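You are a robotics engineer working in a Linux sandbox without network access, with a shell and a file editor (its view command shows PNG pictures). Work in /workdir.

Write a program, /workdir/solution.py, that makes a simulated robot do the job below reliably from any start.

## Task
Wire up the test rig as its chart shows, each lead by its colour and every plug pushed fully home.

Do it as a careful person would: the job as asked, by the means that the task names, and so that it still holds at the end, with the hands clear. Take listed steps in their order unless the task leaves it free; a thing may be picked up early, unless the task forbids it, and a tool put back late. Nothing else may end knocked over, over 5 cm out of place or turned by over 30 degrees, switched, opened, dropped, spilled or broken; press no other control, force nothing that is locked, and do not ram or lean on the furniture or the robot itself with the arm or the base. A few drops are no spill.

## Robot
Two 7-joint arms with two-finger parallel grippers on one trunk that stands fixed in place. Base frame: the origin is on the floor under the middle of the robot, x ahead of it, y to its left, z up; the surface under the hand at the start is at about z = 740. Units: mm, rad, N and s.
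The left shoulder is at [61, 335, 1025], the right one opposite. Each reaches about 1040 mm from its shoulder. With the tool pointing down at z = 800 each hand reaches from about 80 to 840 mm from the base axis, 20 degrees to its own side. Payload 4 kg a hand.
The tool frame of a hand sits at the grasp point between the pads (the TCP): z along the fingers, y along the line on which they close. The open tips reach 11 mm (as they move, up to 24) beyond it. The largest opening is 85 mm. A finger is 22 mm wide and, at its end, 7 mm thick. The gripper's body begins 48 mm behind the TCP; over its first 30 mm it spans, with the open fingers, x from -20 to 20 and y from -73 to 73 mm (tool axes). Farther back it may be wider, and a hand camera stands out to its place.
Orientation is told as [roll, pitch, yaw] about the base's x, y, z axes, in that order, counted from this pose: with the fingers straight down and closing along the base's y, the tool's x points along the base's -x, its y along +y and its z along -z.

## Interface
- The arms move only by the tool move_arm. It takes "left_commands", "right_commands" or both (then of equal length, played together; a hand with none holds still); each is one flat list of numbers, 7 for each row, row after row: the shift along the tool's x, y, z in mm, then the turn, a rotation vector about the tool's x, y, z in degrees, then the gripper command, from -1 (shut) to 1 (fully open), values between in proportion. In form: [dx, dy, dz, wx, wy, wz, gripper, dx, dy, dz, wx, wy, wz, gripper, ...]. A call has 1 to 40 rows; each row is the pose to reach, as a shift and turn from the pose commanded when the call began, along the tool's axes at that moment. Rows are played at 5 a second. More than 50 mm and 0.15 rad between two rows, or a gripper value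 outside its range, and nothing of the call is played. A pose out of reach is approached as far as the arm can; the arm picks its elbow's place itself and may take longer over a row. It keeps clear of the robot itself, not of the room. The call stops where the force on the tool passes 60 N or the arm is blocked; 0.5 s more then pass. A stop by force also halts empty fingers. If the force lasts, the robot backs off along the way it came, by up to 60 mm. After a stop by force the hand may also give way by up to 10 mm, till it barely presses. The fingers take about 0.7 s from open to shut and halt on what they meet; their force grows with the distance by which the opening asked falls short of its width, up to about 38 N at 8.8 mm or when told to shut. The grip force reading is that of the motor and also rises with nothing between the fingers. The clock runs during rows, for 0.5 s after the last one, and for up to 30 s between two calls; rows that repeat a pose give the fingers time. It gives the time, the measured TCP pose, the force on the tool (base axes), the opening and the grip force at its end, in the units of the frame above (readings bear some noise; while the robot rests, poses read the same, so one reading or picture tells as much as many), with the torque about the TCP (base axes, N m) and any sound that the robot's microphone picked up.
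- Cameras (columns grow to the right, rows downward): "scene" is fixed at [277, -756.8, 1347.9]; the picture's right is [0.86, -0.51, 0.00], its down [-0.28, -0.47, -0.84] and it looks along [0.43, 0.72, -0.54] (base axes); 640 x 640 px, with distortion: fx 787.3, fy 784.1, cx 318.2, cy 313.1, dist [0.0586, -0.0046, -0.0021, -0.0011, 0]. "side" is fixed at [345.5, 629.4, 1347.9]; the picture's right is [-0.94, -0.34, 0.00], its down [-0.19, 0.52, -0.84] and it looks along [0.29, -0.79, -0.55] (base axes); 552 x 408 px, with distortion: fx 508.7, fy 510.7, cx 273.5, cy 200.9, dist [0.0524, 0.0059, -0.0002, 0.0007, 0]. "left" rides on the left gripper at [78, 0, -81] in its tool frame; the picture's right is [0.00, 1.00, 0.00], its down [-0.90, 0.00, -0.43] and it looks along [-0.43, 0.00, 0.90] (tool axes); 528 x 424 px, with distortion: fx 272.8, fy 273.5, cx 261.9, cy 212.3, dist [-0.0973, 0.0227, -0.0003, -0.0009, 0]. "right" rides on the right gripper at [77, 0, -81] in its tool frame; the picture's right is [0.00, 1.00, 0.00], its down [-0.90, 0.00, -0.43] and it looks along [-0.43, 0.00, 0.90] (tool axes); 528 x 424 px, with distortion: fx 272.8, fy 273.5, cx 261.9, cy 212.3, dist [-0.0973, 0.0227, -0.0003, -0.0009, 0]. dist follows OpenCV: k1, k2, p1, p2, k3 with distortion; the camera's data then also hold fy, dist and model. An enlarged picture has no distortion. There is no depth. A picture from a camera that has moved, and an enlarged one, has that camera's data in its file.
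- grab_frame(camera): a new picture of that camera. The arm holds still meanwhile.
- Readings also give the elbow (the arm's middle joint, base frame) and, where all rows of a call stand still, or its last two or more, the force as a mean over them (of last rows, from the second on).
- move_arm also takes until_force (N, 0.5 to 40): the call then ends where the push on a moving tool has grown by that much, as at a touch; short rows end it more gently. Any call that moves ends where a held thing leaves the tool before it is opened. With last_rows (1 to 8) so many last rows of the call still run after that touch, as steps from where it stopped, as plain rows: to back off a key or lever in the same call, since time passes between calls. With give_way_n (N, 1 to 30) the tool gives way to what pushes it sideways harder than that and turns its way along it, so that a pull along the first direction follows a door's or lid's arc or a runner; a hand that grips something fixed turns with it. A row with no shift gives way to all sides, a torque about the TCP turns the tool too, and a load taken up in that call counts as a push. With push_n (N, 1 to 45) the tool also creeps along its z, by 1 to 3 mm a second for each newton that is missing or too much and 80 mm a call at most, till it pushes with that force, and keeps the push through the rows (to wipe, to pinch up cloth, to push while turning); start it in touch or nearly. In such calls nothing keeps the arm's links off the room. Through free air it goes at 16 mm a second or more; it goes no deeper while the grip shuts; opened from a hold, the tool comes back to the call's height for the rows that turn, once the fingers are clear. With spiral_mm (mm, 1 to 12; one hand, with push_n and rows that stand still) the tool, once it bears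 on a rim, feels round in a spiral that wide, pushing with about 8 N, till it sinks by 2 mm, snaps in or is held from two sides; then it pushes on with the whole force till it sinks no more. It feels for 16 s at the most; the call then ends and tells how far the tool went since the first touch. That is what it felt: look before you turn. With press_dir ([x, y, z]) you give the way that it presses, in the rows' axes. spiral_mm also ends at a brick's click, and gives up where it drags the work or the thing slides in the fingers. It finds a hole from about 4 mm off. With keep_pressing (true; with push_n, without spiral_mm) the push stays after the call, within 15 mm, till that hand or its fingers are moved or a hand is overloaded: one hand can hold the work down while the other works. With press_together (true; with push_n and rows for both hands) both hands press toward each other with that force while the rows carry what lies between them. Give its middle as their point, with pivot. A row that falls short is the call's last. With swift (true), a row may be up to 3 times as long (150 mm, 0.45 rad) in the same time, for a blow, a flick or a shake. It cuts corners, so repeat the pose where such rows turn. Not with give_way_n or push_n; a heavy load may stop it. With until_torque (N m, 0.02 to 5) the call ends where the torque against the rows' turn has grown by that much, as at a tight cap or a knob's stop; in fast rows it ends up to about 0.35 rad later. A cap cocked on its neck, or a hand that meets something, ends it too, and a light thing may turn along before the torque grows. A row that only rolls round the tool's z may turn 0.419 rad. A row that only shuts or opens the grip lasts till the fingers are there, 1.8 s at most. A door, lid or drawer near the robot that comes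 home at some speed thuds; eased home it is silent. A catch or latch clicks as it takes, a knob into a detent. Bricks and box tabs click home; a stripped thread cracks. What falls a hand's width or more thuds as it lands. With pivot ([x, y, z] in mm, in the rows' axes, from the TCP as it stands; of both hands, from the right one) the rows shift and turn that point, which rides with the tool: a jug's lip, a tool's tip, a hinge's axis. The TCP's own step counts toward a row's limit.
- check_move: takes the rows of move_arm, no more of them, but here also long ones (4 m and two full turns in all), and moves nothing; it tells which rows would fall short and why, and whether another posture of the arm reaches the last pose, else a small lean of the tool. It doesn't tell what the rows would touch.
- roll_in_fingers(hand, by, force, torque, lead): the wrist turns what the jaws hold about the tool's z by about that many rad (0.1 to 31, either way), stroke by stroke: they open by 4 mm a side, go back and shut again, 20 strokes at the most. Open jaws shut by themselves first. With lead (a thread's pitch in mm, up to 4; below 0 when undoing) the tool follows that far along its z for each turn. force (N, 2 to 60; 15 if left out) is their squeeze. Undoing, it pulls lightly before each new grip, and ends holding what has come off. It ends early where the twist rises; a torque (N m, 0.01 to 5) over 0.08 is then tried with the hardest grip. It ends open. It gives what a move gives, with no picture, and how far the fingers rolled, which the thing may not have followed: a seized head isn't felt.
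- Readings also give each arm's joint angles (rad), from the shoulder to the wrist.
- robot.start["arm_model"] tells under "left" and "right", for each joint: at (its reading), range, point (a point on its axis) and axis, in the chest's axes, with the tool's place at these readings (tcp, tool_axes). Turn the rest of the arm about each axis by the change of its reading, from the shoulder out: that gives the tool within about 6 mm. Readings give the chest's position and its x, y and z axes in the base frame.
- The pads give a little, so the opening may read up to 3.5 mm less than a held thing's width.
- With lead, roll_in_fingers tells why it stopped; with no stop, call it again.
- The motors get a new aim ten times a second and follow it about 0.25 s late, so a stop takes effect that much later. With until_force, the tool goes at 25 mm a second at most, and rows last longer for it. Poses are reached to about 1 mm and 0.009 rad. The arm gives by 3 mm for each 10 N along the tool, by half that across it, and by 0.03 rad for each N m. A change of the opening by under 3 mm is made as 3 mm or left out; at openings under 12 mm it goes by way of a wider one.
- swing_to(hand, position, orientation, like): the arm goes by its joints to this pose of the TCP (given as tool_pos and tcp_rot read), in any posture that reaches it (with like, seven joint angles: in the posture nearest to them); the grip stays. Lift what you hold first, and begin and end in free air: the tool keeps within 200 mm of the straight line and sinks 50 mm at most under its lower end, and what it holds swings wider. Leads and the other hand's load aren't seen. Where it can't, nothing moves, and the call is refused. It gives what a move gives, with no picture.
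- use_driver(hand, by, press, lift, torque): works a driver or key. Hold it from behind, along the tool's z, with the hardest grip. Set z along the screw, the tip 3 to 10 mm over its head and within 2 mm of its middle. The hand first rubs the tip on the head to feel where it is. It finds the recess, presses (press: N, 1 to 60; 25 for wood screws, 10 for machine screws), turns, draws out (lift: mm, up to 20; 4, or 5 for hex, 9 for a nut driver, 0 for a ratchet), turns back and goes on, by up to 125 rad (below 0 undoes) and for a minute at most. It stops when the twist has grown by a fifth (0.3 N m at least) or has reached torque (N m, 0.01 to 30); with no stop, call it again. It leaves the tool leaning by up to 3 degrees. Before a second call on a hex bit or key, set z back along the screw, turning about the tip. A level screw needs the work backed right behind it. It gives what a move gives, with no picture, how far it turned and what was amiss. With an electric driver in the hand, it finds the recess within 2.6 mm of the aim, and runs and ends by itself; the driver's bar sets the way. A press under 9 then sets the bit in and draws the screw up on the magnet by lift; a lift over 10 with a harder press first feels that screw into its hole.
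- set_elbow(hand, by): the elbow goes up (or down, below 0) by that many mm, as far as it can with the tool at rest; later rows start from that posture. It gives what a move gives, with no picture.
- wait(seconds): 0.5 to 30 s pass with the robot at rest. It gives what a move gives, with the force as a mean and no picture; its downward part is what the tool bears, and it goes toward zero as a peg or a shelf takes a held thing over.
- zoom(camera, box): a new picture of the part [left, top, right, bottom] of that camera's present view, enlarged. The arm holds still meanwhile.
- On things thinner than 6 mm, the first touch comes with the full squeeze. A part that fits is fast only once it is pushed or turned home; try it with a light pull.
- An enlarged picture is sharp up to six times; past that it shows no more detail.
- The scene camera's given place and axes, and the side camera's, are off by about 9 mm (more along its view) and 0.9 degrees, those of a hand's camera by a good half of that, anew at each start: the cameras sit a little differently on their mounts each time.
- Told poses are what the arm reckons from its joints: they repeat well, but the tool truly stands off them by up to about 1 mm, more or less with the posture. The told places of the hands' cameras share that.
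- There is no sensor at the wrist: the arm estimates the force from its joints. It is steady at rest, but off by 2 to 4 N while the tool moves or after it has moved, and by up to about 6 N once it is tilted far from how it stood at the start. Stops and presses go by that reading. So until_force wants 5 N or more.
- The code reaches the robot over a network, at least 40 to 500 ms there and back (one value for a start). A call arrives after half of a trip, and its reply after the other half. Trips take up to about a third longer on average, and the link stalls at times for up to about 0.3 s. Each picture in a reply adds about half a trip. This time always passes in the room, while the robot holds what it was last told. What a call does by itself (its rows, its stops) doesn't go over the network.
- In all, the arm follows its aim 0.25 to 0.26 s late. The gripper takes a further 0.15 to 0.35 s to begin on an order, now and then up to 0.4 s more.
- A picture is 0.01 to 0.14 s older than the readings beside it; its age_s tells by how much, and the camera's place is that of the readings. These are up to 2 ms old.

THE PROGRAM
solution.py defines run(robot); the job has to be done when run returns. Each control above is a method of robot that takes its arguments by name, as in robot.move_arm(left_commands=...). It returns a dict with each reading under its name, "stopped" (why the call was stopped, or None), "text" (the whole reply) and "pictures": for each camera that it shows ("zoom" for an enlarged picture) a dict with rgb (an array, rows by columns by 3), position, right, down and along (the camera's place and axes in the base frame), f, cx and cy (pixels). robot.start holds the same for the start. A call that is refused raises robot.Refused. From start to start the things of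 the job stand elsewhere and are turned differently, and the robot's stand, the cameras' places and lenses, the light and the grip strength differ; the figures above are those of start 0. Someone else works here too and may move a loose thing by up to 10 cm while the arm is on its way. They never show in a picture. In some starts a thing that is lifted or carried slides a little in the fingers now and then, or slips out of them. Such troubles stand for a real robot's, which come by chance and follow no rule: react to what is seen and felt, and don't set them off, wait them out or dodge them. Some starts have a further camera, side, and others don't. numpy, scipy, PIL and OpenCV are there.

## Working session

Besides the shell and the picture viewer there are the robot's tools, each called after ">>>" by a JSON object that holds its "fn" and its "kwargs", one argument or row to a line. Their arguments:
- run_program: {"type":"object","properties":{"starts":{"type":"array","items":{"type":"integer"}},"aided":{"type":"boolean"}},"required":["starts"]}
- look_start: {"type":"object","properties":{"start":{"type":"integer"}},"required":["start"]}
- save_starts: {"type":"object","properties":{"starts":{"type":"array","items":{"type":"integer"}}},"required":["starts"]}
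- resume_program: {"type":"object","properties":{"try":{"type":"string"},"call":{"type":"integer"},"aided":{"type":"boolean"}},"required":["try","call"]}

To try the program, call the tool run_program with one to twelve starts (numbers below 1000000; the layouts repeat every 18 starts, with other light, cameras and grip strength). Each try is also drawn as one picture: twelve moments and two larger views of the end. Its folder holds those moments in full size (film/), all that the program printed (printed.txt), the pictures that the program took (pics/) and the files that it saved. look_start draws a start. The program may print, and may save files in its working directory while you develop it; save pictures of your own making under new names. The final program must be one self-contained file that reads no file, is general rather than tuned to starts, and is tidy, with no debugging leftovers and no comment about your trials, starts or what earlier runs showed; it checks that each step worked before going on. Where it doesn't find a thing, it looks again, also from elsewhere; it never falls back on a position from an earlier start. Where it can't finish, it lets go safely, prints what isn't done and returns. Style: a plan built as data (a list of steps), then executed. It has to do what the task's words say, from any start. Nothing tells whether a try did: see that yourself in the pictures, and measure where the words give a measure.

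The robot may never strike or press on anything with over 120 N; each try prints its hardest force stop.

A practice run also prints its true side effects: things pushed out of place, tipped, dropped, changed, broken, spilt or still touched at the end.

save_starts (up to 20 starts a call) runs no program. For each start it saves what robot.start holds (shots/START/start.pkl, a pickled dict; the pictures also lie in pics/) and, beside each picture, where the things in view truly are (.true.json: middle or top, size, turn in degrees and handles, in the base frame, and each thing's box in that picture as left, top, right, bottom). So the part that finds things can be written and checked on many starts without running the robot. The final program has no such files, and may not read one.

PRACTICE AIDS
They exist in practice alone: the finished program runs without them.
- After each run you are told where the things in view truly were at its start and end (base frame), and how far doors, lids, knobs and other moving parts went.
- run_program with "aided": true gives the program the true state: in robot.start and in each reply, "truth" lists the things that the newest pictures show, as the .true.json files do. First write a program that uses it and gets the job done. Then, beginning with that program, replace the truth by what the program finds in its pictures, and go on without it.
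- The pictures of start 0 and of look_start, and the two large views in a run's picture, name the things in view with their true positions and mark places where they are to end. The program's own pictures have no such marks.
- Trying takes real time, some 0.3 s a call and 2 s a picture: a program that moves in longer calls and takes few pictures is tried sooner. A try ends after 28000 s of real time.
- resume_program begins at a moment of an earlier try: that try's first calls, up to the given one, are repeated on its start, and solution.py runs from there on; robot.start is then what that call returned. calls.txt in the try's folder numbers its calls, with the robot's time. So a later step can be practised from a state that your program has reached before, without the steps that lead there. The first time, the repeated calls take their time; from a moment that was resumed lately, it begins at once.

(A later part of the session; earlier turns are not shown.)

```bash
cd /workdir; ls; wc -l src/*.py; cat dev/build.sh; cat dev/lg.sh; cat dev/ed.py; cat src/a_base.py
```

```text
dev
pics
runs
shots
solution.py
src
start0
tmp
   454 src/a_base.py
   118 src/b_rig.py
    61 src/c_chart.py
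   160 src/d_lead.py
   187 src/e_plug.py
   124 src/f_poses.py
   543 src/g_job.py
    72 src/h_plan.py
   100 src/y_dbg.py
    21 src/y_fault.py
    46 src/z_elbow.py
    35 src/z_hull.py
   119 src/z_mech.py
    26 src/z_survey.py
  2066 total
#!/bin/sh
cd /workdir/src; cat [a-x]_*.py "$@" > ../solution.py
#!/bin/sh
# lg.sh run pattern count
f=/workdir/runs/$1/log.txt; [ -f $f ] || f=/workdir/runs/$1/printed.txt
awk "/$2/{f=1} f" $f | grep -v "^\s*$" | grep -v "margins\|ring \|tip \|standing\|elbow\|pressed\|as much as was asked" | sed "s/array//g; s/  */ /g; s/'//g" | cut -c1-${4:-260} | head -$3; echo ======
def sub(path, old, new):
    s=open(path).read(); assert s.count(old)==1,(path,old,s.count(old)); open(path,'w').write(s.replace(old,new))
def cut(path, start, end, new):
    s=open(path).read(); a=s.index(start); b=s.index(end,a) if end else len(s); open(path,'w').write(s[:a]+new+s[b:])
A,B,C,D,E,F,G,H,Y=['/workdir/src/'+n+'.py' for n in 'a_base b_rig c_chart d_lead e_plug f_poses g_job h_plan y_dbg'.split()]
"""Wire up the test rig as its chart shows, with two hands and their cameras.

Units are mm, N and degrees. A pose is a 4 x 4 matrix in the base frame.
"""
from collections import Counter

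import cv2
import numpy as np
from scipy.ndimage import gaussian_filter1d
from scipy.optimize import least_squares
from scipy.sparse import coo_matrix
from scipy.sparse.csgraph import dijkstra
from scipy.spatial import cKDTree
from scipy.spatial.transform import Rotation

# --------------------------------------------------------------------------
# What the robot and the parts are like
# --------------------------------------------------------------------------

HANDS = ("left", "right")
OTHER = {"left": "right", "right": "left"}
SIDE = {"left": 1.0, "right": -1.0}
TABLE_Z = 740.0
UP = np.array([0.0, 0.0, 1.0])

PAD_CORNER = np.array([11.0, 0.0, 24.0])  # tool frame, on the camera's side
POSTURE = (-0.4, 0.9, -1.65, 1.45, 1.0, 1.6, 2.1)  # joint angles: elbow out, fingers down
LENS = np.array([77.5, 0.0, -81.0])  # tool frame
LENS_AXES = np.array([[0, 1, 0], [-0.902, 0, -0.431], [-0.431, 0, 0.902]])
LENS_F, LENS_CENTRE, LENS_SIZE = 273.0, np.array([262.0, 212.0]), np.array([528, 424])

# Balls (x, y, z, radius) that cover a hand with its fingers nearly shut.
HAND_BALLS = np.array(
    [(0, side * y, z, radius) for side in (1, -1) for y, z, radius in
     ((8, 13, 15), (12, -8, 16), (24, -30, 22), (37, -52, 22), (47, -72, 22), (22, -90, 25))]
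    + [(0, 0, -65, 25), (0, 0, -125, 42), (0, 0, -165, 42), (0, 0, -210, 42), (0, 0, -260, 48), (0, 0, -310, 55),
       (78, 0, -98, 22), (52, 0, -115, 15), (62, 28, -158, 26), (62, -28, -158, 26), (-42, 0, -107, 28)], float)
SHOULDER, WRIST = np.array([61.0, 335.0, 1025.0]), np.array([0.0, 0.0, -310.0])

# The rig's frame lies in the controller's socket B: x to the rear, y to the left.
SOCKETS = {
    "motor A": (28.1, -89.3, 29.8),
    "motor B": (0.1, -89.3, 29.8),
    "motor C": (-27.9, -89.3, 29.8),
    "controller A": (28.0, 0.0, 0.0),
    "controller B": (0.0, 0.0, 0.0),
    "controller C": (-28.0, 0.0, 0.0),
    "controller RX": (-22.1, 54.3, 0.0),
    "receiver CH2": (-35.2, 121.6, -15.9),
    "receiver CH1": (-35.2, 151.7, -15.9),
    "servo IN": (40.0, 167.7, 14.2),
}
SLOTS = ("controller RX", "receiver CH2", "receiver CH1", "servo IN")
RIG_HEIGHT = 49.2  # of the rig's frame over the table
BOARD_Z = -39.0
BOARD_X, BOARD_Y = (-80.0, 70.0), (-135.0, 195.0)

# Hue, its spread, and the saturation from which a pixel counts.
COLOURS = {
    "blue": (224.0, 14.0, 0.38),
    "yellow": (47.0, 7.0, 0.52),
    "orange": (20.0, 6.5, 0.56),
    "green": (140.0, 26.0, 0.32),
    "purple": (266.0, 17.0, 0.32),
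}
WOOD = (32.0, 7.0, 0.36)
BRASS = (31.0, 12.0, 0.42)


class Trouble(Exception):
    """A step did not do what it should."""


# --------------------------------------------------------------------------
# Geometry
# --------------------------------------------------------------------------

def pose(rotation=None, position=(0, 0, 0)):
    result = np.eye(4)
    if rotation is not None:
        result[:3, :3] = rotation
    result[:3, 3] = position
    return result


def turn(axis, degrees):
    return Rotation.from_euler(axis, degrees, degrees=True).as_matrix()


def spin(vector):
    return Rotation.from_rotvec(vector).as_matrix()


def spin_of(rotation):
    return Rotation.from_matrix(rotation).as_rotvec()


def carry(frame, points):
    """Points given in a frame, told in the frame's parent."""
    return np.asarray(points, float) @ frame[:3, :3].T + frame[:3, 3]


def inverse(frame):
    return pose(frame[:3, :3].T, -frame[:3, :3].T @ frame[:3, 3])


def shifted(frame, shift):
    return pose(frame[:3, :3], frame[:3, 3] + shift)


def backed(tool, distance):
    return shifted(tool, -distance * tool[:3, 2])


def about(point, yaw):
    """A turn about the upright line through a point."""
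    return pose(turn("z", yaw), point - turn("z", yaw) @ point)


def between(first, second, share):
    step = spin_of(first[:3, :3].T @ second[:3, :3])
    return pose(first[:3, :3] @ spin(share * step), first[:3, 3] + share * (second[:3, 3] - first[:3, 3]))


def unit(vector):
    return vector / np.linalg.norm(vector, axis=-1, keepdims=True)


def heading(vector):
    return np.degrees(np.arctan2(vector[1], vector[0]))


def wrap(angle, period=360.0):
    return (angle + period / 2) % period - period / 2


def angle_between(first, second):
    """The turn from one pose to another."""
    return np.degrees(np.arccos(np.clip(((first[:3, :3] * second[:3, :3]).sum() - 1) / 2, -1, 1)))


def grid(*axes):
    return np.stack(np.meshgrid(*axes, indexing="ij"), -1).astype(float)


def aim(yaw, lean=0.0, roll=0.0):
    """Fingers down and turned by yaw; the wrist leans to the camera's side and rolls to the right."""
    return turn("z", yaw) @ turn("x", roll) @ turn("y", -lean) @ np.diag([-1.0, 1.0, -1.0])


def tool_at(rotation, point, offset=PAD_CORNER):
    """The tool pose that brings a point of the tool to a point of the room."""
    return pose(rotation, np.asarray(point, float) - rotation @ offset)


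def tool_seeing(rotation, point, distance, angle=10.0):
    """The tool pose whose camera has a point that far off, clear of the fingers."""
    sight = np.array([-np.sin(np.radians(angle)), 0.0, np.cos(np.radians(angle))])
    return tool_at(rotation, point, LENS + distance * sight)


def hands_gap(first, second):
    """The room between two hands at these tool poses."""
    centres = carry(first, HAND_BALLS[:, :3])[:, None] - carry(second, HAND_BALLS[:, :3])
    return (np.linalg.norm(centres, axis=-1) - HAND_BALLS[:, 3, None] - HAND_BALLS[:, 3]).min()


def strides(now, goal, step, swing):
    """How many steps of that many mm and degrees lead from poses to poses, both given by hand."""
    need = max(max(np.linalg.norm((goal[hand] - now[hand])[:3, 3]) / step, angle_between(now[hand], goal[hand]) / swing)
               for hand in goal)
    return int(np.ceil(need - 1e-3))


def passing_gap(now, goal):
    """The least room between the hands on the straight way from poses to poses."""
    return min(hands_gap(*(between(now[hand], goal[hand], share) for hand in HANDS))
               for share in np.linspace(0, 1, strides(now, goal, 20.0, 5.0) + 1))


def detours(now, goal):
    """Poses at which the hands may pause to get past each other, the plainest first."""
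    for apart in (0, 20, 40, 65):
        for shares in ((0.5, 0.5), (0, 1), (1, 0), (0, 0.5), (0.5, 0), (0, 0), (1, 1)):
            left, right = (between(now[hand], goal[hand], share) for hand, share in zip(HANDS, shares))
            away = apart * unit((carry(left, [0, 0, -100]) - carry(right, [0, 0, -100])) * [1, 1, 0])
            yield {"left": shifted(left, away), "right": shifted(right, -away)}


def shoulder(hand):
    return SHOULDER * [1, SIDE[hand], 1]


def stretch(hand, tool):
    """How far the wrist is from the shoulder."""
    return np.linalg.norm(carry(tool, WRIST) - shoulder(hand))


def eased(hand, tool, least=275.0):
    """A pose, set more upright if that is needed to keep the wrist so far from the shoulder."""
    axis = unit(np.cross(UP, tool[:3, 2]) + 1e-9)
    trials = (pose(spin(axis * angle) @ tool[:3, :3], tool[:3, 3]) for angle in np.radians(np.arange(0, 41, 2)))
    return next((trial for trial in trials if stretch(hand, trial) >= least), tool)


# --------------------------------------------------------------------------
# Pictures
# --------------------------------------------------------------------------

class Camera:
    """What has been learnt of a hand's camera: its seat and its white."""

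    def __init__(self):
        self.seat = np.eye(4)
        self.white = None

    def learn_white(self, rgb):
        pixels = rgb.reshape(-1, 3).astype(np.float32)
        top, low = pixels.max(1), pixels.min(1)
        pale = (top > np.percentile(top, 55)) & (low > 0.62 * top)
        self.white = np.median(pixels[pale if pale.any() else top > 0], axis=0)


class View:
    """A picture with its geometry, and the tools as they stood."""

    def __init__(self, picture, hand, camera, tools, widths):
        self.hand, self.camera, self.tools, self.widths = hand, camera, tools, widths
        self.rgb = picture["rgb"]
        self.size = np.array(self.rgb.shape[1::-1])
        self.told = pose(np.array([picture[k] for k in ("right", "down", "along")]).T, picture["position"])
        self.focal = np.array([picture["f"], picture.get("fy", picture["f"])], float)
        self.centre = np.array([picture["cx"], picture["cy"]], float)
        self.dist = np.array(picture.get("dist", np.zeros(5)), float)
        self.cache = {}

    @property
    def frame(self):
        return self.told @ self.camera.seat

    @property
    def eye(self):
        return self.frame[:3, 3]

    def project(self, points, seat=None):
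        frame = self.frame if seat is None else self.told @ seat
        local = (np.asarray(points, float) - frame[:3, 3]) @ frame[:3, :3]
        flat = local[..., :2] / np.maximum(local[..., 2:], 1e-3)
        if self.dist.any():
            square = np.minimum((flat ** 2).sum(-1, keepdims=True), 2.5)
            flat = flat * (1 + self.dist[0] * square + self.dist[1] * square ** 2)
        return self.centre + self.focal * flat

    def scale(self, point):
        """Pixels for a millimetre at a point."""
        return self.focal[0] / max((point - self.eye) @ self.frame[:3, 2], 1.0)

    def holds(self, pixels, margin=0):
        return ((pixels >= margin) & (pixels <= self.size - 1 - margin)).all(-1)

    def hsv(self):
        if "hsv" not in self.cache:
            smooth = cv2.GaussianBlur(self.rgb.astype(np.float32), (0, 0), 1.0 if self.focal[0] > 600 else 0.6)
            self.cache["hsv"] = cv2.cvtColor((smooth + 1) / self.camera.white, cv2.COLOR_RGB2HSV)
        return self.cache["hsv"]

    def tone(self):
        """The colours on a scale where dark and light edges count about alike."""
        if "tone" not in self.cache:
            smooth = cv2.GaussianBlur(self.rgb.astype(np.float32), (0, 0), 0.9)
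            self.cache["tone"] = np.sqrt((smooth + 6) / self.camera.white)
        return self.cache["tone"]

    def likeness(self, colour):
        """For each pixel, from 0 to 1, how well it fits a colour."""
        if colour not in self.cache:
            hue, spread, least = colour
            h, s, v = cv2.split(self.hsv())
            near = np.exp(-0.5 * (wrap(h - hue) / spread / 1.25) ** 4)
            self.cache[colour] = (near * ramp(s, least, 0.1) * ramp(v, 0.07, 0.04)).astype(np.float32)
        return self.cache[colour]

    def read(self, image, points):
        """The values that an image of this view has at points of the room."""
        return sample(image, self.project(points))


def ramp(values, middle, half):
    return np.clip((values - middle + half) / (2 * half), 0.0, 1.0)


def sample(image, pixels):
    """Bilinear values at pixels of any shape; zero outside the image."""
    flat = np.clip(pixels.reshape(-1, 2), -9, 9999).astype(np.float32)
    count = len(flat)
    flat = np.vstack([flat, np.zeros((-count % 1024, 2), np.float32)]).reshape(-1, 1024, 2)
    values = cv2.remap(image, flat, None, cv2.INTER_LINEAR, borderMode=cv2.BORDER_CONSTANT)
    return values.reshape(-1, *image.shape[2:])[:count].reshape(pixels.shape[:-1] + image.shape[2:])


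def disc(radius):
    size = 2 * int(round(radius)) + 1
    return cv2.getStructuringElement(cv2.MORPH_ELLIPSE, (size, size))


# --------------------------------------------------------------------------
# The arms
# --------------------------------------------------------------------------

class Arms:
    """Moves both hands by poses, and keeps their latest readings."""

    def __init__(self, robot):
        self.robot = robot
        self.readings = dict(robot.start)
        self.cameras = {hand: Camera() for hand in HANDS}
        self.commanded = {hand: self.tool(hand) for hand in HANDS}
        self.opening = {hand: min(85.0, self.width(hand)) for hand in HANDS}
        self.heard = ""

    def tool(self, hand):
        angles = Rotation.from_euler("xyz", self.readings[hand + "_tcp_rot"]).as_matrix()
        return pose(angles @ aim(0), self.readings[hand + "_tool_pos"])

    def width(self, hand):
        return float(self.readings[hand + "_grip_width"])

    def force(self, hand):
        return np.array(self.readings[hand + "_ft_force"], float)

    def note(self, reply):
        self.readings.update(reply)
        self.heard += " ".join(line for line in reply.get("text", "").splitlines() if "heard" in line)
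        return reply

    def rows(self, hand, poses):
        back, numbers = inverse(self.commanded[hand]), []
        for target in poses:
            step = back @ target
            numbers += [*step[:3, 3], *np.degrees(spin_of(step[:3, :3])), self.opening[hand] / 42.5 - 1]
        return [float(number) for number in numbers]

    def play(self, tracks, **options):
        """One call: a list of poses for each hand. Returns why it stopped."""
        commands = {hand + "_commands": self.rows(hand, track) for hand, track in tracks.items()}
        reply = self.note(self.robot.move_arm(**commands, **options))
        for hand, track in tracks.items():
            self.commanded[hand] = self.tool(hand) if reply["stopped"] else track[-1]
        return reply["stopped"]

    def tracks(self, waypoints, step):
        hands = [hand for hand in HANDS if any(hand in waypoint for waypoint in waypoints)]
        now = {hand: self.commanded[hand] for hand in hands}
        tracks = {hand: [] for hand in hands}
        for waypoint in waypoints:
            goal = {**now, **waypoint}
            count = strides(now, goal, step, 7.5) or int(waypoint is waypoints[-1])
            for hand in hands:
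                tracks[hand] += [between(now[hand], goal[hand], (k + 1) / count) for k in range(count)]
            now = goal
        return tracks

    def route(self, waypoints):
        """The waypoints, with a detour wherever the hands would touch."""
        now, route = self.commanded, []
        for waypoint in waypoints:
            waypoint = {hand: eased(hand, tool) for hand, tool in waypoint.items()}
            goal = {**now, **waypoint}
            least = min(hands_gap(*now.values()) - 2.0, hands_gap(*goal.values()) - 2.0, 4.0)
            if hands_gap(*goal.values()) < min(hands_gap(*now.values()) - 3.0, 0.0):
                raise Trouble("the hands would touch")
            if passing_gap(now, goal) < least:
                pause = next((pause for pause in detours(now, goal)
                              if passing_gap(now, pause) > least and passing_gap(pause, goal) > least), None)
                if pause is None:
                    raise Trouble("the hands can't get past each other")
                route, waypoint = route + [pause], goal
            now, route = goal, route + [waypoint]
        return route

    def move(self, *waypoints, step=40.0, rest=0):
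        """Go through waypoints, each a dict of poses by hand, in free air."""
        tracks = {hand: track + track[-1:] * rest for hand, track in self.tracks(self.route(waypoints), step).items()}
        for hand in tracks:
            self.spread_elbow(hand)
        for first in range(0, len(next(iter(tracks.values()))), 40):
            stopped = self.play({hand: track[first:first + 40] for hand, track in tracks.items()})
            if not stopped and max(map(self.lag, tracks)) > 5.0:
                stopped = self.play({hand: [self.commanded[hand]] * 2 for hand in tracks})
            short = [hand for hand in tracks if self.lag(hand) > 5.0]
            for hand in tracks:
                if (rest or short) and np.linalg.norm(self.force(hand)) < 12.0:
                    self.commanded[hand] = self.tool(hand)
            if stopped or short:
                raise Trouble(stopped or "the %s hand fell short of its aim" % short[0])

    def reaches(self, hand, *poses):
        reply = self.robot.check_move(**{hand + "_commands": self.rows(hand, poses)})
        return "would fall short" not in reply["text"]

    def swing(self, hand, target):
        """Go to a pose by the joints, into the posture that the work is done in."""
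        angles = Rotation.from_matrix(target[:3, :3] @ aim(0).T).as_euler("xyz")
        self.note(self.robot.swing_to(hand=hand, position=target[:3, 3].tolist(), orientation=angles.tolist(),
                                      like=list(POSTURE)))
        self.commanded[hand] = self.tool(hand)

    def joints(self, hand):
        return np.array(self.readings[hand + "_joint angles"])

    def in_posture(self, hand):
        return (np.abs(self.joints(hand) - POSTURE) < 1.5).all()

    def spread_elbow(self, hand):
        """Keep the elbow out to the side, where neither wrist nor shoulder flips over or runs to its end."""
        tool, elbow = self.tool(hand), np.array(self.readings[hand + "_elbow"]) - shoulder(hand)
        axis = unit(carry(tool, WRIST) - shoulder(hand))
        spoke = elbow - axis * (elbow @ axis)
        best = np.linalg.norm(spoke) * unit(UP - axis * axis[2])[2] * np.cos(np.radians(72))
        drop = min(spoke[2] - best, 280 * (1.85 - self.joints(hand)[5]))
        if drop > 55 and tool[2, 3] > TABLE_Z + 160 and self.in_posture(hand):
            self.note(self.robot.set_elbow(hand=hand, by=-float(drop)))

    def lag(self, hand):
        gap = inverse(self.commanded[hand]) @ self.tool(hand)
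        return max(np.linalg.norm(gap[:3, 3]), 100 * np.linalg.norm(spin_of(gap[:3, :3])))

    def grip(self, hand, opening):
        self.opening[hand] = opening
        self.play({hand: [self.commanded[hand]] * 3})
        return self.width(hand)

    def view(self, hand, picture):
        camera = self.cameras[hand]
        if camera.white is None:
            camera.learn_white(picture["rgb"])
        return View(picture, hand, camera, {h: self.tool(h) for h in HANDS}, {h: self.width(h) for h in HANDS})

    def look(self, hand):
        return self.view(hand, self.note(self.robot.grab_frame(camera=hand))["pictures"][hand])

    def zoom(self, hand, points, margin):
        """An enlarged picture that holds these points with a margin in mm."""
        lens = self.tool(hand) @ pose(LENS_AXES.T, LENS) @ self.cameras[hand].seat
        local = carry(inverse(lens), np.atleast_2d(points))
        depth = np.maximum(local[:, 2:], 30.0)
        pixels, pad = LENS_CENTRE + LENS_F * local[:, :2] / depth, LENS_F * margin / depth
        low, high = (pixels - pad).min(0), (pixels + pad).max(0)
        half = LENS_SIZE / 2 * np.clip(((high - low) / LENS_SIZE).max(), 1 / 6, 1.0)
        middle = np.clip((low + high) / 2, half, LENS_SIZE - half)
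        box = [int(round(value)) for value in (*(middle - half), *(middle + half))]
        return self.view(hand, self.note(self.robot.zoom(camera=hand, box=box))["pictures"]["zoom"])
```

```bash
cd /workdir; cat src/g_job.py
```

```text
# --------------------------------------------------------------------------
# The steps of the job
# --------------------------------------------------------------------------

PATIENCE = 3  # failures of one step, after which its lead is taken anew
GIVE_UP = 12  # failures with one lead


class Lead:
    """A lead, its two sockets by the hand that serves each, and how far it has come."""

    def __init__(self, colour, ends):
        self.colour = colour
        self.kind = FLAT if ends[0] in SLOTS else ROUND
        self.sockets = dict(zip(HANDS, sorted(ends, key=lambda name: -SOCKETS[name][1])))
        self.seen_at = None  # where it last lay
        self.by_cord = None  # the hand that holds its cord
        self.off_middle = 0.0  # how far from its middle the cord is held
        self.held = {}  # by hand: the plug's pose in the tool's frame
        self.home = set()  # the hands whose plugs are fully in
        self.loose = set()  # the hands whose plugs stand in their sockets, but not fully in
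        self.afresh = False  # whether it is to be put down and taken anew
        self.in_the_way = False  # whether it is to be taken off another lead
        self.laid_down = False

    def in_hand(self):
        return bool(self.held or self.by_cord)


class Job:
    def __init__(self, robot):
        self.arms = Arms(robot)
        self.rig = self.chart = self.table = None
        self.leads = []
        self.step = None  # the step under way
        self.failures = Counter()  # by step
        self.upset = False  # whether a step has just failed
        self.surveyed = self.inspected = self.clear = False

    @property
    def retry(self):
        """How often the step under way has failed."""
        return self.failures[self.step]

    def socket(self, name):
        return self.rig @ pose(None, SOCKETS[name])

    def free_sockets(self):
        taken = [lead.sockets[hand] for lead in self.leads for hand in lead.home | lead.loose]
        return [name for name in SOCKETS if name not in taken]

    def room(self):
        return Room(self.rig, self.chart, [lead.sockets.values() for lead in self.leads if len(lead.home) == 2])

    def travel(self, goals, rest=0):
        """Take hands to poses by a way that is high over the table."""
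        arms = self.arms
        arms.move({hand: raised(arms.commanded[hand]) for hand in goals},
                  {hand: raised(goal) for hand, goal in goals.items()}, goals, step=45, rest=rest)

    def stand_clear(self):
        self.travel({hand: rest_pose(hand) for hand in HANDS})
        self.clear = True

    # ---- looking around

    def overview(self, shift=(0, 0, 0)):
        for hand in HANDS:
            if not self.arms.in_posture(hand):
                self.arms.move({hand: raised(self.arms.commanded[hand])})
                self.arms.swing(hand, overview_pose(hand, (-60, 60, 0)))
        self.travel({hand: overview_pose(hand, shift) for hand in HANDS}, rest=1)
        return [self.arms.look(hand) for hand in HANDS]

    def survey_rig(self):
        """Find the board, then measure the sockets from several sides with both cameras."""
        for shift in ((0, 0, 0), (70, -40, 30), (-40, 60, 40)):
            self.wide = self.overview(shift)
            rig = find_board(self.wide)
            if rig is not None:
                break
        else:
            raise Trouble("the rig is not in sight")
        spots = {"left": carry(rig, [0, 165, 0]), "right": carry(rig, [0, -95, 10])}
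        points = carry(rig, list(SOCKETS.values()))
        points, yaw, views = {"left": points[3:], "right": points[:7]}, heading(rig[:3, 0]), []
        for turns, lean, far in (((30, 25), 8, 250), ((-25, -30), 8, 250), ((-35, 35), 38, 230), ((0, 0), 38, 250)):
            far += 15 * self.retry + 40 * (self.rig is not None)
            self.arms.move({hand: tool_seeing(aim(yaw + change, lean), spots[hand], far)
                            for hand, change in zip(HANDS, turns)}, step=45, rest=1)
            views += [self.arms.zoom(hand, points[hand], 22) for hand in HANDS]
        self.rig = fit_rig(views, rig, self.free_sockets(), calibrate=self.rig is None)
        self.surveyed = True

    def read_wiring(self):
        place = np.array([-80, 20, 240]) + self.retry * np.array([12, -10, -8])
        self.arms.move({hand: pose(aim(0, 46), carry(self.rig, place + [0, SIDE[hand] * 140, 0])) for hand in HANDS},
                       step=45, rest=1)
        views = [self.arms.look(hand) for hand in HANDS]
        self.chart = find_chart(views, self.rig)
        leads = [Lead(colour, ends) for colour, ends in read_chart(views, self.chart).items()]
        self.leads = sorted(leads, key=lambda lead: (
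            lead.kind.flat, SOCKETS[lead.sockets["right"]][1], -SOCKETS[lead.sockets["right"]][0]))
        self.map_table(self.wide + views)
        for lead in self.leads:
            print("%s: %s to %s" % (lead.colour, lead.sockets["right"], lead.sockets["left"]))

    def map_table(self, views):
        self.table = TableMap(views, self.rig, self.chart, (640, -30), (340, 520))

    def look_down(self, place, roll=0):
        """An enlarged view of a place on the table, or None if it is out of reach."""
        hand = "left" if place[1] > self.rig[1, 3] + 20 else "right"
        tools = [tool_seeing(aim(0, lean, roll), place, 250) for lean in ((24, 10, 34, 0) if roll else (10, 22, 34, 0))]
        tool = next((tool for tool in tools if within_reach(hand, tool)), None)
        if tool is None:
            return None
        self.arms.opening.update({hand: 24.0 for hand in HANDS})
        self.travel({hand: tool, OTHER[hand]: rest_pose(OTHER[hand])}, rest=1)
        return self.arms.zoom(hand, place, 140)

    def look_at_lead(self, lead, place):
        """Look closely, and again if only a part shows. Returns the lead's line and the map, or None."""
        for last in (False, False, True):
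            view = self.look_down(place)
            table = view and TableMap([view], self.rig, self.chart, place[:2], (220, 220))
            line = view and table.trace(lead.colour)
            if line is None:
                return None
            least = 0.4 if last and self.retry else 0.85
            if least < len(line) / LEAD_LENGTH < 1.3 and view.holds(view.project(line), 10).all():
                if on_board(self.rig, line).any() or self.retry:
                    views = [self.look_down(line.mean(0), roll) for roll in (20, -20)]
                    line = true_line(line, view.eye, [other for other in views if other], lead.colour)
                return line, table
            place = line.mean(0)
        return None

    def find_lead(self, lead):
        for shift in (None, (0, 0, 0), (60, 110, 0), (-60, -40, 30)):
            if shift is not None:
                self.map_table(self.overview(shift))
            places = [lead.seen_at] if shift is None and lead.seen_at is not None else self.table.hints(lead.colour)
            for place in places:
                found = self.look_at_lead(lead, place)
                if found:
                    lead.seen_at = found[0].mean(0)
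                    return found
        raise Trouble("the %s lead is not in sight" % lead.colour)

    # ---- getting a plug into each hand

    def choose_pinch(self, lead, line, table):
        """The hand and the tool's pose with which to pinch a lying cord."""
        others = {other: table.points(other.colour) for other in self.leads if other is not lead and not other.home}
        grips = cord_grips(line, np.vstack([np.zeros((0, 3)), *others.values()]), self.room())
        for other, points in others.items():
            near = (np.linalg.norm(points - line[len(line) // 2], axis=1) < 30).sum() > 5
            if near and not (other.laid_down or lead.in_the_way) and (not grips or grips[0][0] > 0.6 * CROWDED):
                other.in_the_way = True
                raise Trouble("the %s lead is in the way of the %s one" % (other.colour, lead.colour))
        for _, hand, down, lead.off_middle in grips[4 * (self.retry // 2):][:16]:
            if self.arms.reaches(hand, raised(down), down):
                return hand, down
        raise Trouble("the %s lead lies where it can't be gripped" % lead.colour)

    def pick_up(self, lead):
        """Pinch the cord at its bend and lift it, so that both plugs hang free."""
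        arms = self.arms
        line, table = self.find_lead(lead)
        hand, down = self.choose_pinch(lead, line, table)
        spot = carry(down, PAD_CORNER)
        self.travel({hand: shifted(down, 55 * UP), OTHER[hand]: rest_pose(OTHER[hand])}, rest=1)
        shift = cord_shift(arms.zoom(hand, spot, 50), lead.colour, line[np.linalg.norm(line - spot, axis=1) < 45])
        if shift is None:
            raise Trouble("the %s lead is no longer where it was" % lead.colour)
        down = shifted(down, shift)
        arms.move({hand: shifted(down, 14 * UP)}, step=25)
        arms.play(arms.tracks([{hand: shifted(down, 3 * UP)}, {hand: shifted(down, -5 * UP)}], 2), until_force=5)
        height = carry(arms.tool(hand), PAD_CORNER)[2] - spot[2]
        if height > 3.5:
            raise Trouble("the fingers met something over the %s cord" % lead.colour)
        arms.play({hand: [shifted(arms.commanded[hand], -UP * np.clip(height + 1.5, 0, 3.5))] * 2})
        if abs(arms.grip(hand, 0) - lead.kind.pinched) > 2.0:
            raise Trouble("the fingers did not get the %s cord" % lead.colour)
        lead.by_cord = hand
        to_plugs = unit((line[0] + line[-1]) / 2 - spot) * [1, 1, 0]
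        start = arms.commanded[hand]
        lifted = shifted(start, 80 * to_plugs + (250 + lead.off_middle) * UP)
        arms.move({hand: shifted(start, 50 * to_plugs + 100 * UP)}, {hand: lifted}, step=30)
        arms.move({hand: shifted(between(lifted, self.hang_pose(lead), 0.4), 60 * UP)})

    def hang_pose(self, lead):
        hand = lead.by_cord
        yaw = inward(hand, 40)
        height = (124 if lead.kind.flat else 132) + max(0, lead.off_middle - 10)
        return tool_at(aim(yaw, 30, inward(hand, 20)), HUB + turn("z", yaw) @ [-15, 0, height])

    def other_side(self, hand):
        """A turn that shows a hand another side of the hanging lead after each failure."""
        return about(HUB, inward(hand, 35 * (self.retry % PATIENCE)))

    def spot_plug(self, lead, hand, guess, lean, choose):
        """Look for a hanging plug near a guess, from several places if need be."""
        for back, aside, reach in ((75, 0, 60), (110, 35, 100), (110, -25, 100)):
            tool = backed(guess @ pose(None, [0, SIDE[hand] * aside, 0]) @ grip_on(lead.kind, lean), back)
            self.arms.move({hand: tool}, rest=1)
            view = self.arms.zoom(hand, carry(guess, [0, 0, 8]), reach)
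            plug = choose(find_plugs(view, lead.colour, lead.kind, guess, reach))
            if plug is not None:
                return plug
        raise Trouble("no %s plug hangs in sight" % lead.colour)

    def choose_grip(self, lead, hand, plug, yaw, lean, swivels):
        """The best way to take a hanging plug: a turn of the other hand about it, and the tool's pose then."""
        arms, holder, ways = self.arms, OTHER[hand], []
        for swivel in swivels:
            turned = about(plug[:3, 3], inward(hand, swivel))
            ways += [(cost + 0.3 * angle_between(tool, arms.commanded[hand]) + (swivel != 0) * (18 + abs(swivel) / 7),
                      swivel, turned, tool) for cost, tool in plug_grips(hand, lead.kind, turned @ plug, yaw, lean)]
        ways = [(swivel, turned, tool) for cost, swivel, turned, tool in sorted(ways, key=lambda way: way[0])[:250]
                if within_reach(hand, backed(tool, 40)) and hands_gap(tool, turned @ arms.commanded[holder]) > 4]
        for swivel, turned, tool in ways[:2] + ways[2:120:8]:
            if arms.reaches(hand, backed(tool, 40), tool) and (
                    not swivel or arms.reaches(holder, turned @ arms.commanded[holder])):
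                return turned if swivel else None, tool
        raise Trouble("the %s plug hangs where it can't be taken" % lead.colour)

    def take(self, lead, hand, guess, lean, choose):
        """Close in on a hanging plug, looking again till it hangs still in front of the fingers, and grip it."""
        arms, kind, holder, yaw = self.arms, lead.kind, OTHER[hand], heading(guess[:3, 0])
        plug, moved, swivels = self.spot_plug(lead, hand, guess, lean, choose), np.inf, (0, 30, 55, 80, 105, 125, -20)
        for _ in range(9):
            turned, grip = self.choose_grip(lead, hand, plug, yaw, lean, swivels)
            if turned is not None:
                arms.move({hand: backed(arms.commanded[hand], 30)}, {holder: turned @ arms.commanded[holder]},
                          step=25, rest=8)
                plug, moved, swivels = turned @ plug, np.inf, (0, 25, -25)
            aside = np.linalg.norm((inverse(grip) @ arms.commanded[hand])[:2, 3])
            if aside < 5.0 and moved < 3.0:
                break
            arms.move(*[{hand: backed(grip, back)} for back in ((70, 40) if aside > 20 else (40,))], step=25, rest=1)
            view = arms.zoom(hand, carry(plug, [0, 0, 6]), 32)
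            facing = pose(upright(heading(-grip[:3, 0]), plug[:3, 2]), plug[:3, 3])
            again = min(find_plugs(view, lead.colour, kind, facing, 25),
                        default=None, key=lambda found: np.linalg.norm(found[:3, 3] - plug[:3, 3]))
            if again is None:
                plug, moved = self.spot_plug(lead, hand, guess, lean, choose), np.inf
            else:
                plug, moved = again, np.linalg.norm(np.cross(again[:3, 3] - plug[:3, 3], unit(plug[:3, 3] - view.eye)))
        else:
            raise Trouble("the %s plug does not come to rest" % lead.colour)
        arms.move({hand: backed(grip, 20)}, {hand: grip}, step=12, rest=1)
        if abs(arms.grip(hand, 0) - kind.width) > 1.3:
            self.let_go(hand)
            raise Trouble("the fingers did not get the %s plug" % lead.colour)
        lead.held[hand] = squared(inverse(arms.tool(hand)) @ plug)

    def let_go(self, hand, opening=OPEN):
        self.arms.grip(hand, opening)
        self.arms.move({hand: backed(self.arms.commanded[hand], 45)}, step=15)

    def take_first(self, lead):
        """The free hand takes the plug that hangs farther from the hand that holds the cord."""
        holder, hand = lead.by_cord, OTHER[lead.by_cord]
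        guess = pose(upright(inward(hand, 45)), HUB)
        far = turn("z", inward(holder, 45))[:, 0] - UP * (lead.off_middle > 15) * 2
        self.arms.opening[hand] = OPEN
        hang = self.other_side(hand) @ self.hang_pose(lead)
        self.arms.move({holder: hang, hand: backed(guess @ grip_on(lead.kind), 75)}, rest=6)
        self.take(lead, hand, guess, 50, lambda plugs: max(plugs, key=lambda plug: plug[:3, 3] @ far, default=None))
        lead.by_cord = None
        self.let_go(holder)

    def take_second(self, lead):
< truncated lines 276-288 >
...ng_gap(arms.commanded, {**arms.commanded, hand: near}) < 10
        aside = shifted(arms.commanded[hand], [-40, SIDE[hand] * 110, -40]) if tight else near
        arms.move({hand: aside}, {holder: hold, hand: near}, rest=4)
        corner = carry(hold, PAD_CORNER)
        self.take(lead, hand, guess, lean, lambda plugs: min(
            (plug for plug in plugs if np.linalg.norm(plug[:3, 3] - corner) > 28),
            key=lambda plug: np.linalg.norm((plug - guess)[:3, 3]), default=None))

    def grips_plug(self, lead, hand):
        return abs(self.arms.width(hand) - lead.kind.width) < 1.8

    def fit_held(self, lead, hand, views, shifts, degrees):
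        """The pose in the room of the plug in a hand, or None if the views do not agree on one."""
        if not all(self.grips_plug(lead, holder) for holder in lead.held):
            raise Trouble("a %s plug has slipped from the fingers" % lead.colour)
        expected = self.arms.tool(hand) @ squared(lead.held[hand])
        prior, fits = near_to(expected, shifts, degrees), []
        for ahead, up, tilt in ((0, 0, 0), (0, -5, 0), (4, 0, -12), (-4, 0, 12), (0, 5, 0), (5, -4, 0), (-5, -4, 0)):
            fits.append(fit_plug(views, lead.colour, lead.kind, expected @ pose(turn("y", tilt), [ahead, 0, up]), prior))
            if all(agree.sum() > max(25, 0.6 * len(agree)) for agree in fits[-1][1]):
                break
        plug, agreement = max(fits, key=lambda fit: sum(np.sqrt(agree.sum()) for agree in fit[1]))
        return plug if all(agree.sum() > max(12, 0.3 * len(agree)) for agree in agreement) else None

    def measure_plugs(self, lead):
        """Hold the plugs side by side, and see with both cameras how each sits in its fingers."""
        arms = self.arms
        places = {hand: pose(upright(inward(hand, 42)), HUB + [0, SIDE[hand] * 55, -15]) for hand in HANDS}
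        arms.move({hand: places[hand] @ inverse(lead.held[hand]) for hand in HANDS}, step=30, rest=1)
        for hand in HANDS:
            views = [arms.zoom(eye, carry(places[hand], [0, 0, 5]), 26) for eye in HANDS]
            plug = self.fit_held(lead, hand, views, (8, 0.7, 8), (1.5, 15, 2))
            if plug is None or not holds_well(lead.kind, inverse(arms.tool(hand)) @ plug):
                del lead.held[hand]
                self.let_go(hand)
                raise Trouble("the %s plug sits badly in the %s hand" % (lead.colour, hand))
            lead.held[hand] = inverse(arms.tool(hand)) @ plug

    # ---- plugging in

    def seat_of(self, lead, hand):
        """The pose of a hand's plug when it is home."""
        yaw = 0 if lead.kind.flat else inward(hand, 30 if hand == "right" else 25)
        return self.socket(lead.sockets[hand]) @ pose(turn("z", yaw))

    def over_socket(self, lead, hand, height):
        """The tool pose that has the plug's tip at a height over its socket."""
        return shifted(self.seat_of(lead, hand), UP * (height + lead.kind.nose)) @ inverse(lead.held[hand])

    def socket_views(self, name):
        """A view from each hand, each shifted so that the socket lies just where it is seen."""
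        point = self.socket(name)[:3, 3]
        views = {hand: self.arms.zoom(hand, point + 16 * UP, 27) for hand in HANDS}
        for view in views.values():
            for pixel in find_rings(view, self.rig, 4.5, [name], 0.42 if name in SLOTS else 0.6).values():
                view.centre = view.centre + pixel - view.project(point)
        return views

    def check_rig(self, lead):
        """Make sure that the rig has not been moved."""
        points = [self.socket(name)[:3, 3] for name in lead.sockets.values()]
        if not any(find_rings(self.arms.zoom(hand, points, 25), self.rig, 4.5, self.free_sockets()) for hand in HANDS):
            self.surveyed = False
            raise Trouble("the rig is no longer where it was")

    def bring_over(self, lead, hand):
        """Bring a plug over its socket, and the other hand to where it sees that from the side."""
        arms, other = self.arms, OTHER[hand]
        hover, socket = self.over_socket(lead, hand, 6), self.socket(lead.sockets[hand])
        if other in lead.held:
            beside = socket @ pose(turn("z", inward(other, (39 if lead.kind.flat else 33) + 7 * (self.retry % 2))),
                                   [-40, 135, 60] if lead.kind.flat else [-20, 105, 55])
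            watch = beside @ inverse(lead.held[other])
            arms.move({hand: shifted(hover, [-30, 0, 100]), other: shifted(watch, [-30, 0, 70])}, step=35, rest=1)
            self.check_rig(lead)
            arms.move({hand: shifted(hover, 25 * UP), other: shifted(watch, 10 * UP)}, step=35)
        else:
            choices = watch_poses(other, socket[:3, 3], self.room(), hover)
            away = shifted(arms.commanded[other], [-30, SIDE[other] * 40, 30])
            watch = next((tool for tool in choices[2 * self.retry:] + choices if arms.reaches(other, away, tool)), None)
            if watch is None:
                raise Trouble("there is no place from which to see %s" % lead.sockets[hand])
            arms.move({other: away}, {hand: shifted(hover, 40 * UP), other: watch}, step=35)
        arms.move({hand: hover, other: watch}, step=15, rest=1)

    def settle(self, hand, target, point):
        """Correct a hand's pose till a point of its tool is where it should be."""
        arms = self.arms
        for _ in range(4):
            error = target @ inverse(arms.tool(hand))
            if np.linalg.norm((carry(target, point) - carry(arms.tool(hand), point))[:2]) < 0.3:
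                return
            arms.play({hand: [error @ arms.commanded[hand]] * 2})

    def press(self, lead, hand):
        """Push a plug straight down, step by step, and ease off. Returns whether it snapped home."""
        arms, tip = self.arms, carry(lead.held[hand], lead.kind.tip)
        start, asked, idle = arms.tool(hand), arms.commanded[hand], arms.force(hand)[2]
        level, arms.heard = self.socket(lead.sockets[hand])[2, 3], ""
        for _ in range(24):
            tool = arms.tool(hand)
            depth, push = level - carry(tool, tip)[2], arms.force(hand)[2] - idle
            if "snap" in arms.heard or push > (11 if depth < 2.5 else 36) or depth > lead.kind.nose + 2.5:
                break
            goal = shifted(start, UP * (carry(tool, tip)[2] - carry(start, tip)[2] - 3.0))
            if arms.play({hand: [between(arms.commanded[hand], goal @ inverse(tool) @ arms.commanded[hand], 0.8)]}):
                break
        arms.play({hand: [shifted(asked, UP * (arms.tool(hand)[2, 3] - start[2, 3]))] * 2})
        return "snap" in arms.heard

    def sight_plug(self, lead, hand):
        """See how a hovering plug stands to its socket, and put that right. Returns how far it was off."""
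        arms, views = self.arms, self.socket_views(lead.sockets[hand])
        plug = self.fit_held(lead, hand, list(views.values()), (3, 1.5, 3), (1.5, 5, 2))
        if plug is None:
            plug = self.fit_held(lead, hand, [views[hand]], (1, 1.5, 3), (1.5, 5, 2))
        if plug is None:
            raise Trouble("the %s plug can't be made out over %s" % (lead.colour, lead.sockets[hand]))
        lead.held[hand] = inverse(arms.tool(hand)) @ plug
        hover = self.over_socket(lead, hand, 6)
        off = np.linalg.norm((hover - arms.tool(hand))[:3, 3])
        if off > 3.5:
            arms.move({hand: hover}, step=8, rest=1)
        return off

    def plug_in(self, lead, hand):
        """Line the plug up with its socket by sight, press it home and let go. On the rim, try a little beside."""
        arms = self.arms
        self.bring_over(lead, hand)
        for nudge in ((0, 0), (1.2, 0), (-1.2, 0), (0, 1.0), (0, -1.0), (2.4, 0), (-2.4, 0)):
            if all(self.sight_plug(lead, hand) > 3.5 for _ in range(3)):
                raise Trouble("the %s plug does not stay over %s" % (lead.colour, lead.sockets[hand]))
            low = shifted(self.over_socket(lead, hand, 1.5), self.seat_of(lead, hand)[:3, :2] @ nudge)
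            arms.move({hand: low}, rest=1)
            self.settle(hand, low, carry(lead.held[hand], lead.kind.tip))
            if self.press(lead, hand):
                del lead.held[hand]
                lead.home.add(hand)
                return self.let_go(hand, lead.kind.width + 6.5)
            arms.move({hand: self.over_socket(lead, hand, 6)}, step=8, rest=1)
        raise Trouble("the %s plug does not go into %s" % (lead.colour, lead.sockets[hand]))

    def standing(self, ends, view):
        """For the plugs that a view shows in their sockets: how far each stands out more than the rest."""
        heights = {}
        for lead, hand in ends:
            seat = self.seat_of(lead, hand)
            prior = near_to(seat, (1, 1, 20), (3, 3, 3))
            fits = [fit_plug([view], lead.colour, lead.kind, shifted(seat, height * UP), prior) for height in (0, 4)]
            plug, (agree,) = max(fits, key=lambda fit: fit[1][0].sum())
            if agree.sum() > 45:
                heights[lead, hand] = plug[2, 3] - seat[2, 3]
        level = np.clip(np.median([*heights.values()] or [0]), -2.5, 2.5)
        return {end: height - level for end, height in heights.items()}

    def inspect(self):
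        """Look at every plug that was pushed in, from both sides; a doubtful one again from elsewhere."""
        doubts = {(lead, hand): [] for lead in self.leads for hand in lead.home}
        for yaw, lean in ((35, 32), (15, 40), (45, 15)):
            if not doubts:
                break
            self.travel({hand: tool_seeing(aim(inward(hand, yaw), lean), carry(self.rig, [-10, 40 + SIDE[hand] * 75, 10]),
                                           340, 22) for hand in HANDS}, rest=1)
            for kind in {lead.kind for lead, _ in doubts}:
                ends = [(lead, hand) for lead in self.leads if lead.kind is kind for hand in lead.home]
                points = [self.seat_of(*end)[:3, 3] + 10 * UP for end in ends]
                views = [self.arms.zoom(hand, points, 22) for hand in HANDS]
                seen = [self.standing(ends, view) for view in views]
                for lead, hand in [end for end in ends if end in doubts]:
                    heights = [found[lead, hand] for found in seen if (lead, hand) in found]
                    if heights and min(heights) < 1.2:
                        del doubts[lead, hand]
                    elif heights:
                        doubts[lead, hand].append("high")
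                    elif any(find_rings(view, self.rig, 3.0, [lead.sockets[hand]], 0.8) for view in views):
                        doubts[lead, hand].append("empty")
        for (lead, hand), findings in doubts.items():
            if len(findings) > 1:
                lead.home.discard(hand)
                lead.loose |= {hand} if "high" in findings else set()
            else:
                print("the %s plug snapped into %s, but can't be seen there" % (lead.colour, lead.sockets[hand]))
        if any(len(findings) > 1 for findings in doubts.values()):
            raise Trouble("not every plug is home")
        self.inspected = True

    # ---- after a setback

    def take_stock(self):
        """Find out what the hands still hold, and move them out of whatever they touch."""
        arms, holders = self.arms, set()
        self.upset = False
        for lead in self.leads:
            for hand in [hand for hand in lead.held if not self.grips_plug(lead, hand)]:
                del lead.held[hand]
                if not lead.held and not lead.home:
                    lead.by_cord, lead.afresh = hand, True
            lead.afresh |= bool(lead.by_cord) and arms.width(lead.by_cord) < 0.15
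            holders |= {lead.by_cord, *lead.held}
        for hand in HANDS:
            low = arms.commanded[hand][2, 3] < TABLE_Z + 125
            if hand in holders and low:
                arms.move({hand: shifted(arms.commanded[hand], 25 * UP)}, step=10)
            elif hand not in holders and (low or arms.opening[hand] < 15):
                self.let_go(hand)
                self.travel({hand: rest_pose(hand)})
        if not holders - {None} and self.rig is not None and not all(map(arms.in_posture, HANDS)):
            self.overview()

    def lay_down(self, lead):
        """Put down what the hands hold of a lead: on a bare part of the table, unless one end is plugged in."""
        arms = self.arms
        for hand in list(lead.held)[0 if lead.home else 1:]:
            del lead.held[hand]
            self.let_go(hand)
        hand = lead.by_cord or next(iter(lead.held), None)
        if hand and self.retry < PATIENCE:
            other, along = OTHER[hand], np.array([0, -SIDE[hand], 0])
            high = shifted(arms.commanded[hand], UP * max(0, 1130 - arms.commanded[hand][2, 3]))
            self.travel({other: overview_pose(other, (0, 30, 0))}, rest=1)
            table = TableMap([arms.look(other)], self.rig, self.chart, (520, 0), (160, 330))
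            lead.seen_at = table.clear_spot([max(self.rig[0, 3] - 190, 450), SIDE[hand] * 20, TABLE_Z])
            low = tool_at(aim(0, 15), lead.seen_at - 50 * along + 18 * UP)
            over = shifted(low, 100 * along + 330 * UP)
            arms.move({other: shifted(rest_pose(other), 100 * along)})
            if not arms.in_posture(hand):
                arms.swing(hand, over)
            arms.move({hand: high}, {hand: over}, {hand: shifted(over, -160 * UP)}, step=35)
            arms.move({hand: shifted(low, 50 * along + 70 * UP)}, {hand: low}, step=20)
        lead.held, lead.by_cord, lead.laid_down = {}, None, True
        lead.afresh = lead.in_the_way = False
        if hand:
            self.let_go(hand)

    def unplug(self, lead, hand):
        """Draw a plug out of its socket again."""
        arms, held = self.arms, inverse(grip_on(lead.kind))
        grip = shifted(self.seat_of(lead, hand), 2 * UP * (hand in lead.loose)) @ inverse(held)
        later = [other.sockets.values() for other in self.leads[self.leads.index(lead) + 1:] if len(other.home) == 2]
        if Room(self.rig, self.chart, later).gap(grip, self.seat_of(lead, hand)[2, 3] + 10) < -8:
            raise Trouble("other leads stand in the way to %s" % lead.sockets[hand])
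        arms.opening[hand] = lead.kind.width + 7.5
        self.travel({hand: backed(grip, 60), OTHER[hand]: rest_pose(OTHER[hand])})
        arms.move({hand: backed(grip, 20)}, {hand: grip}, step=10, rest=1)
        self.settle(hand, grip, held[:3, 3])
        arms.grip(hand, 0)
        lead.home.discard(hand)
        lead.loose.discard(hand)
        if not self.grips_plug(lead, hand):
            raise Trouble("there is no %s plug in %s" % (lead.colour, lead.sockets[hand]))
        lead.held[hand] = held
        arms.move({hand: shifted(arms.commanded[hand], 24 * UP)}, step=3)
        if not lead.home:
            arms.move({hand: shifted(arms.commanded[hand], [-30, 0, 190])}, step=25)
```

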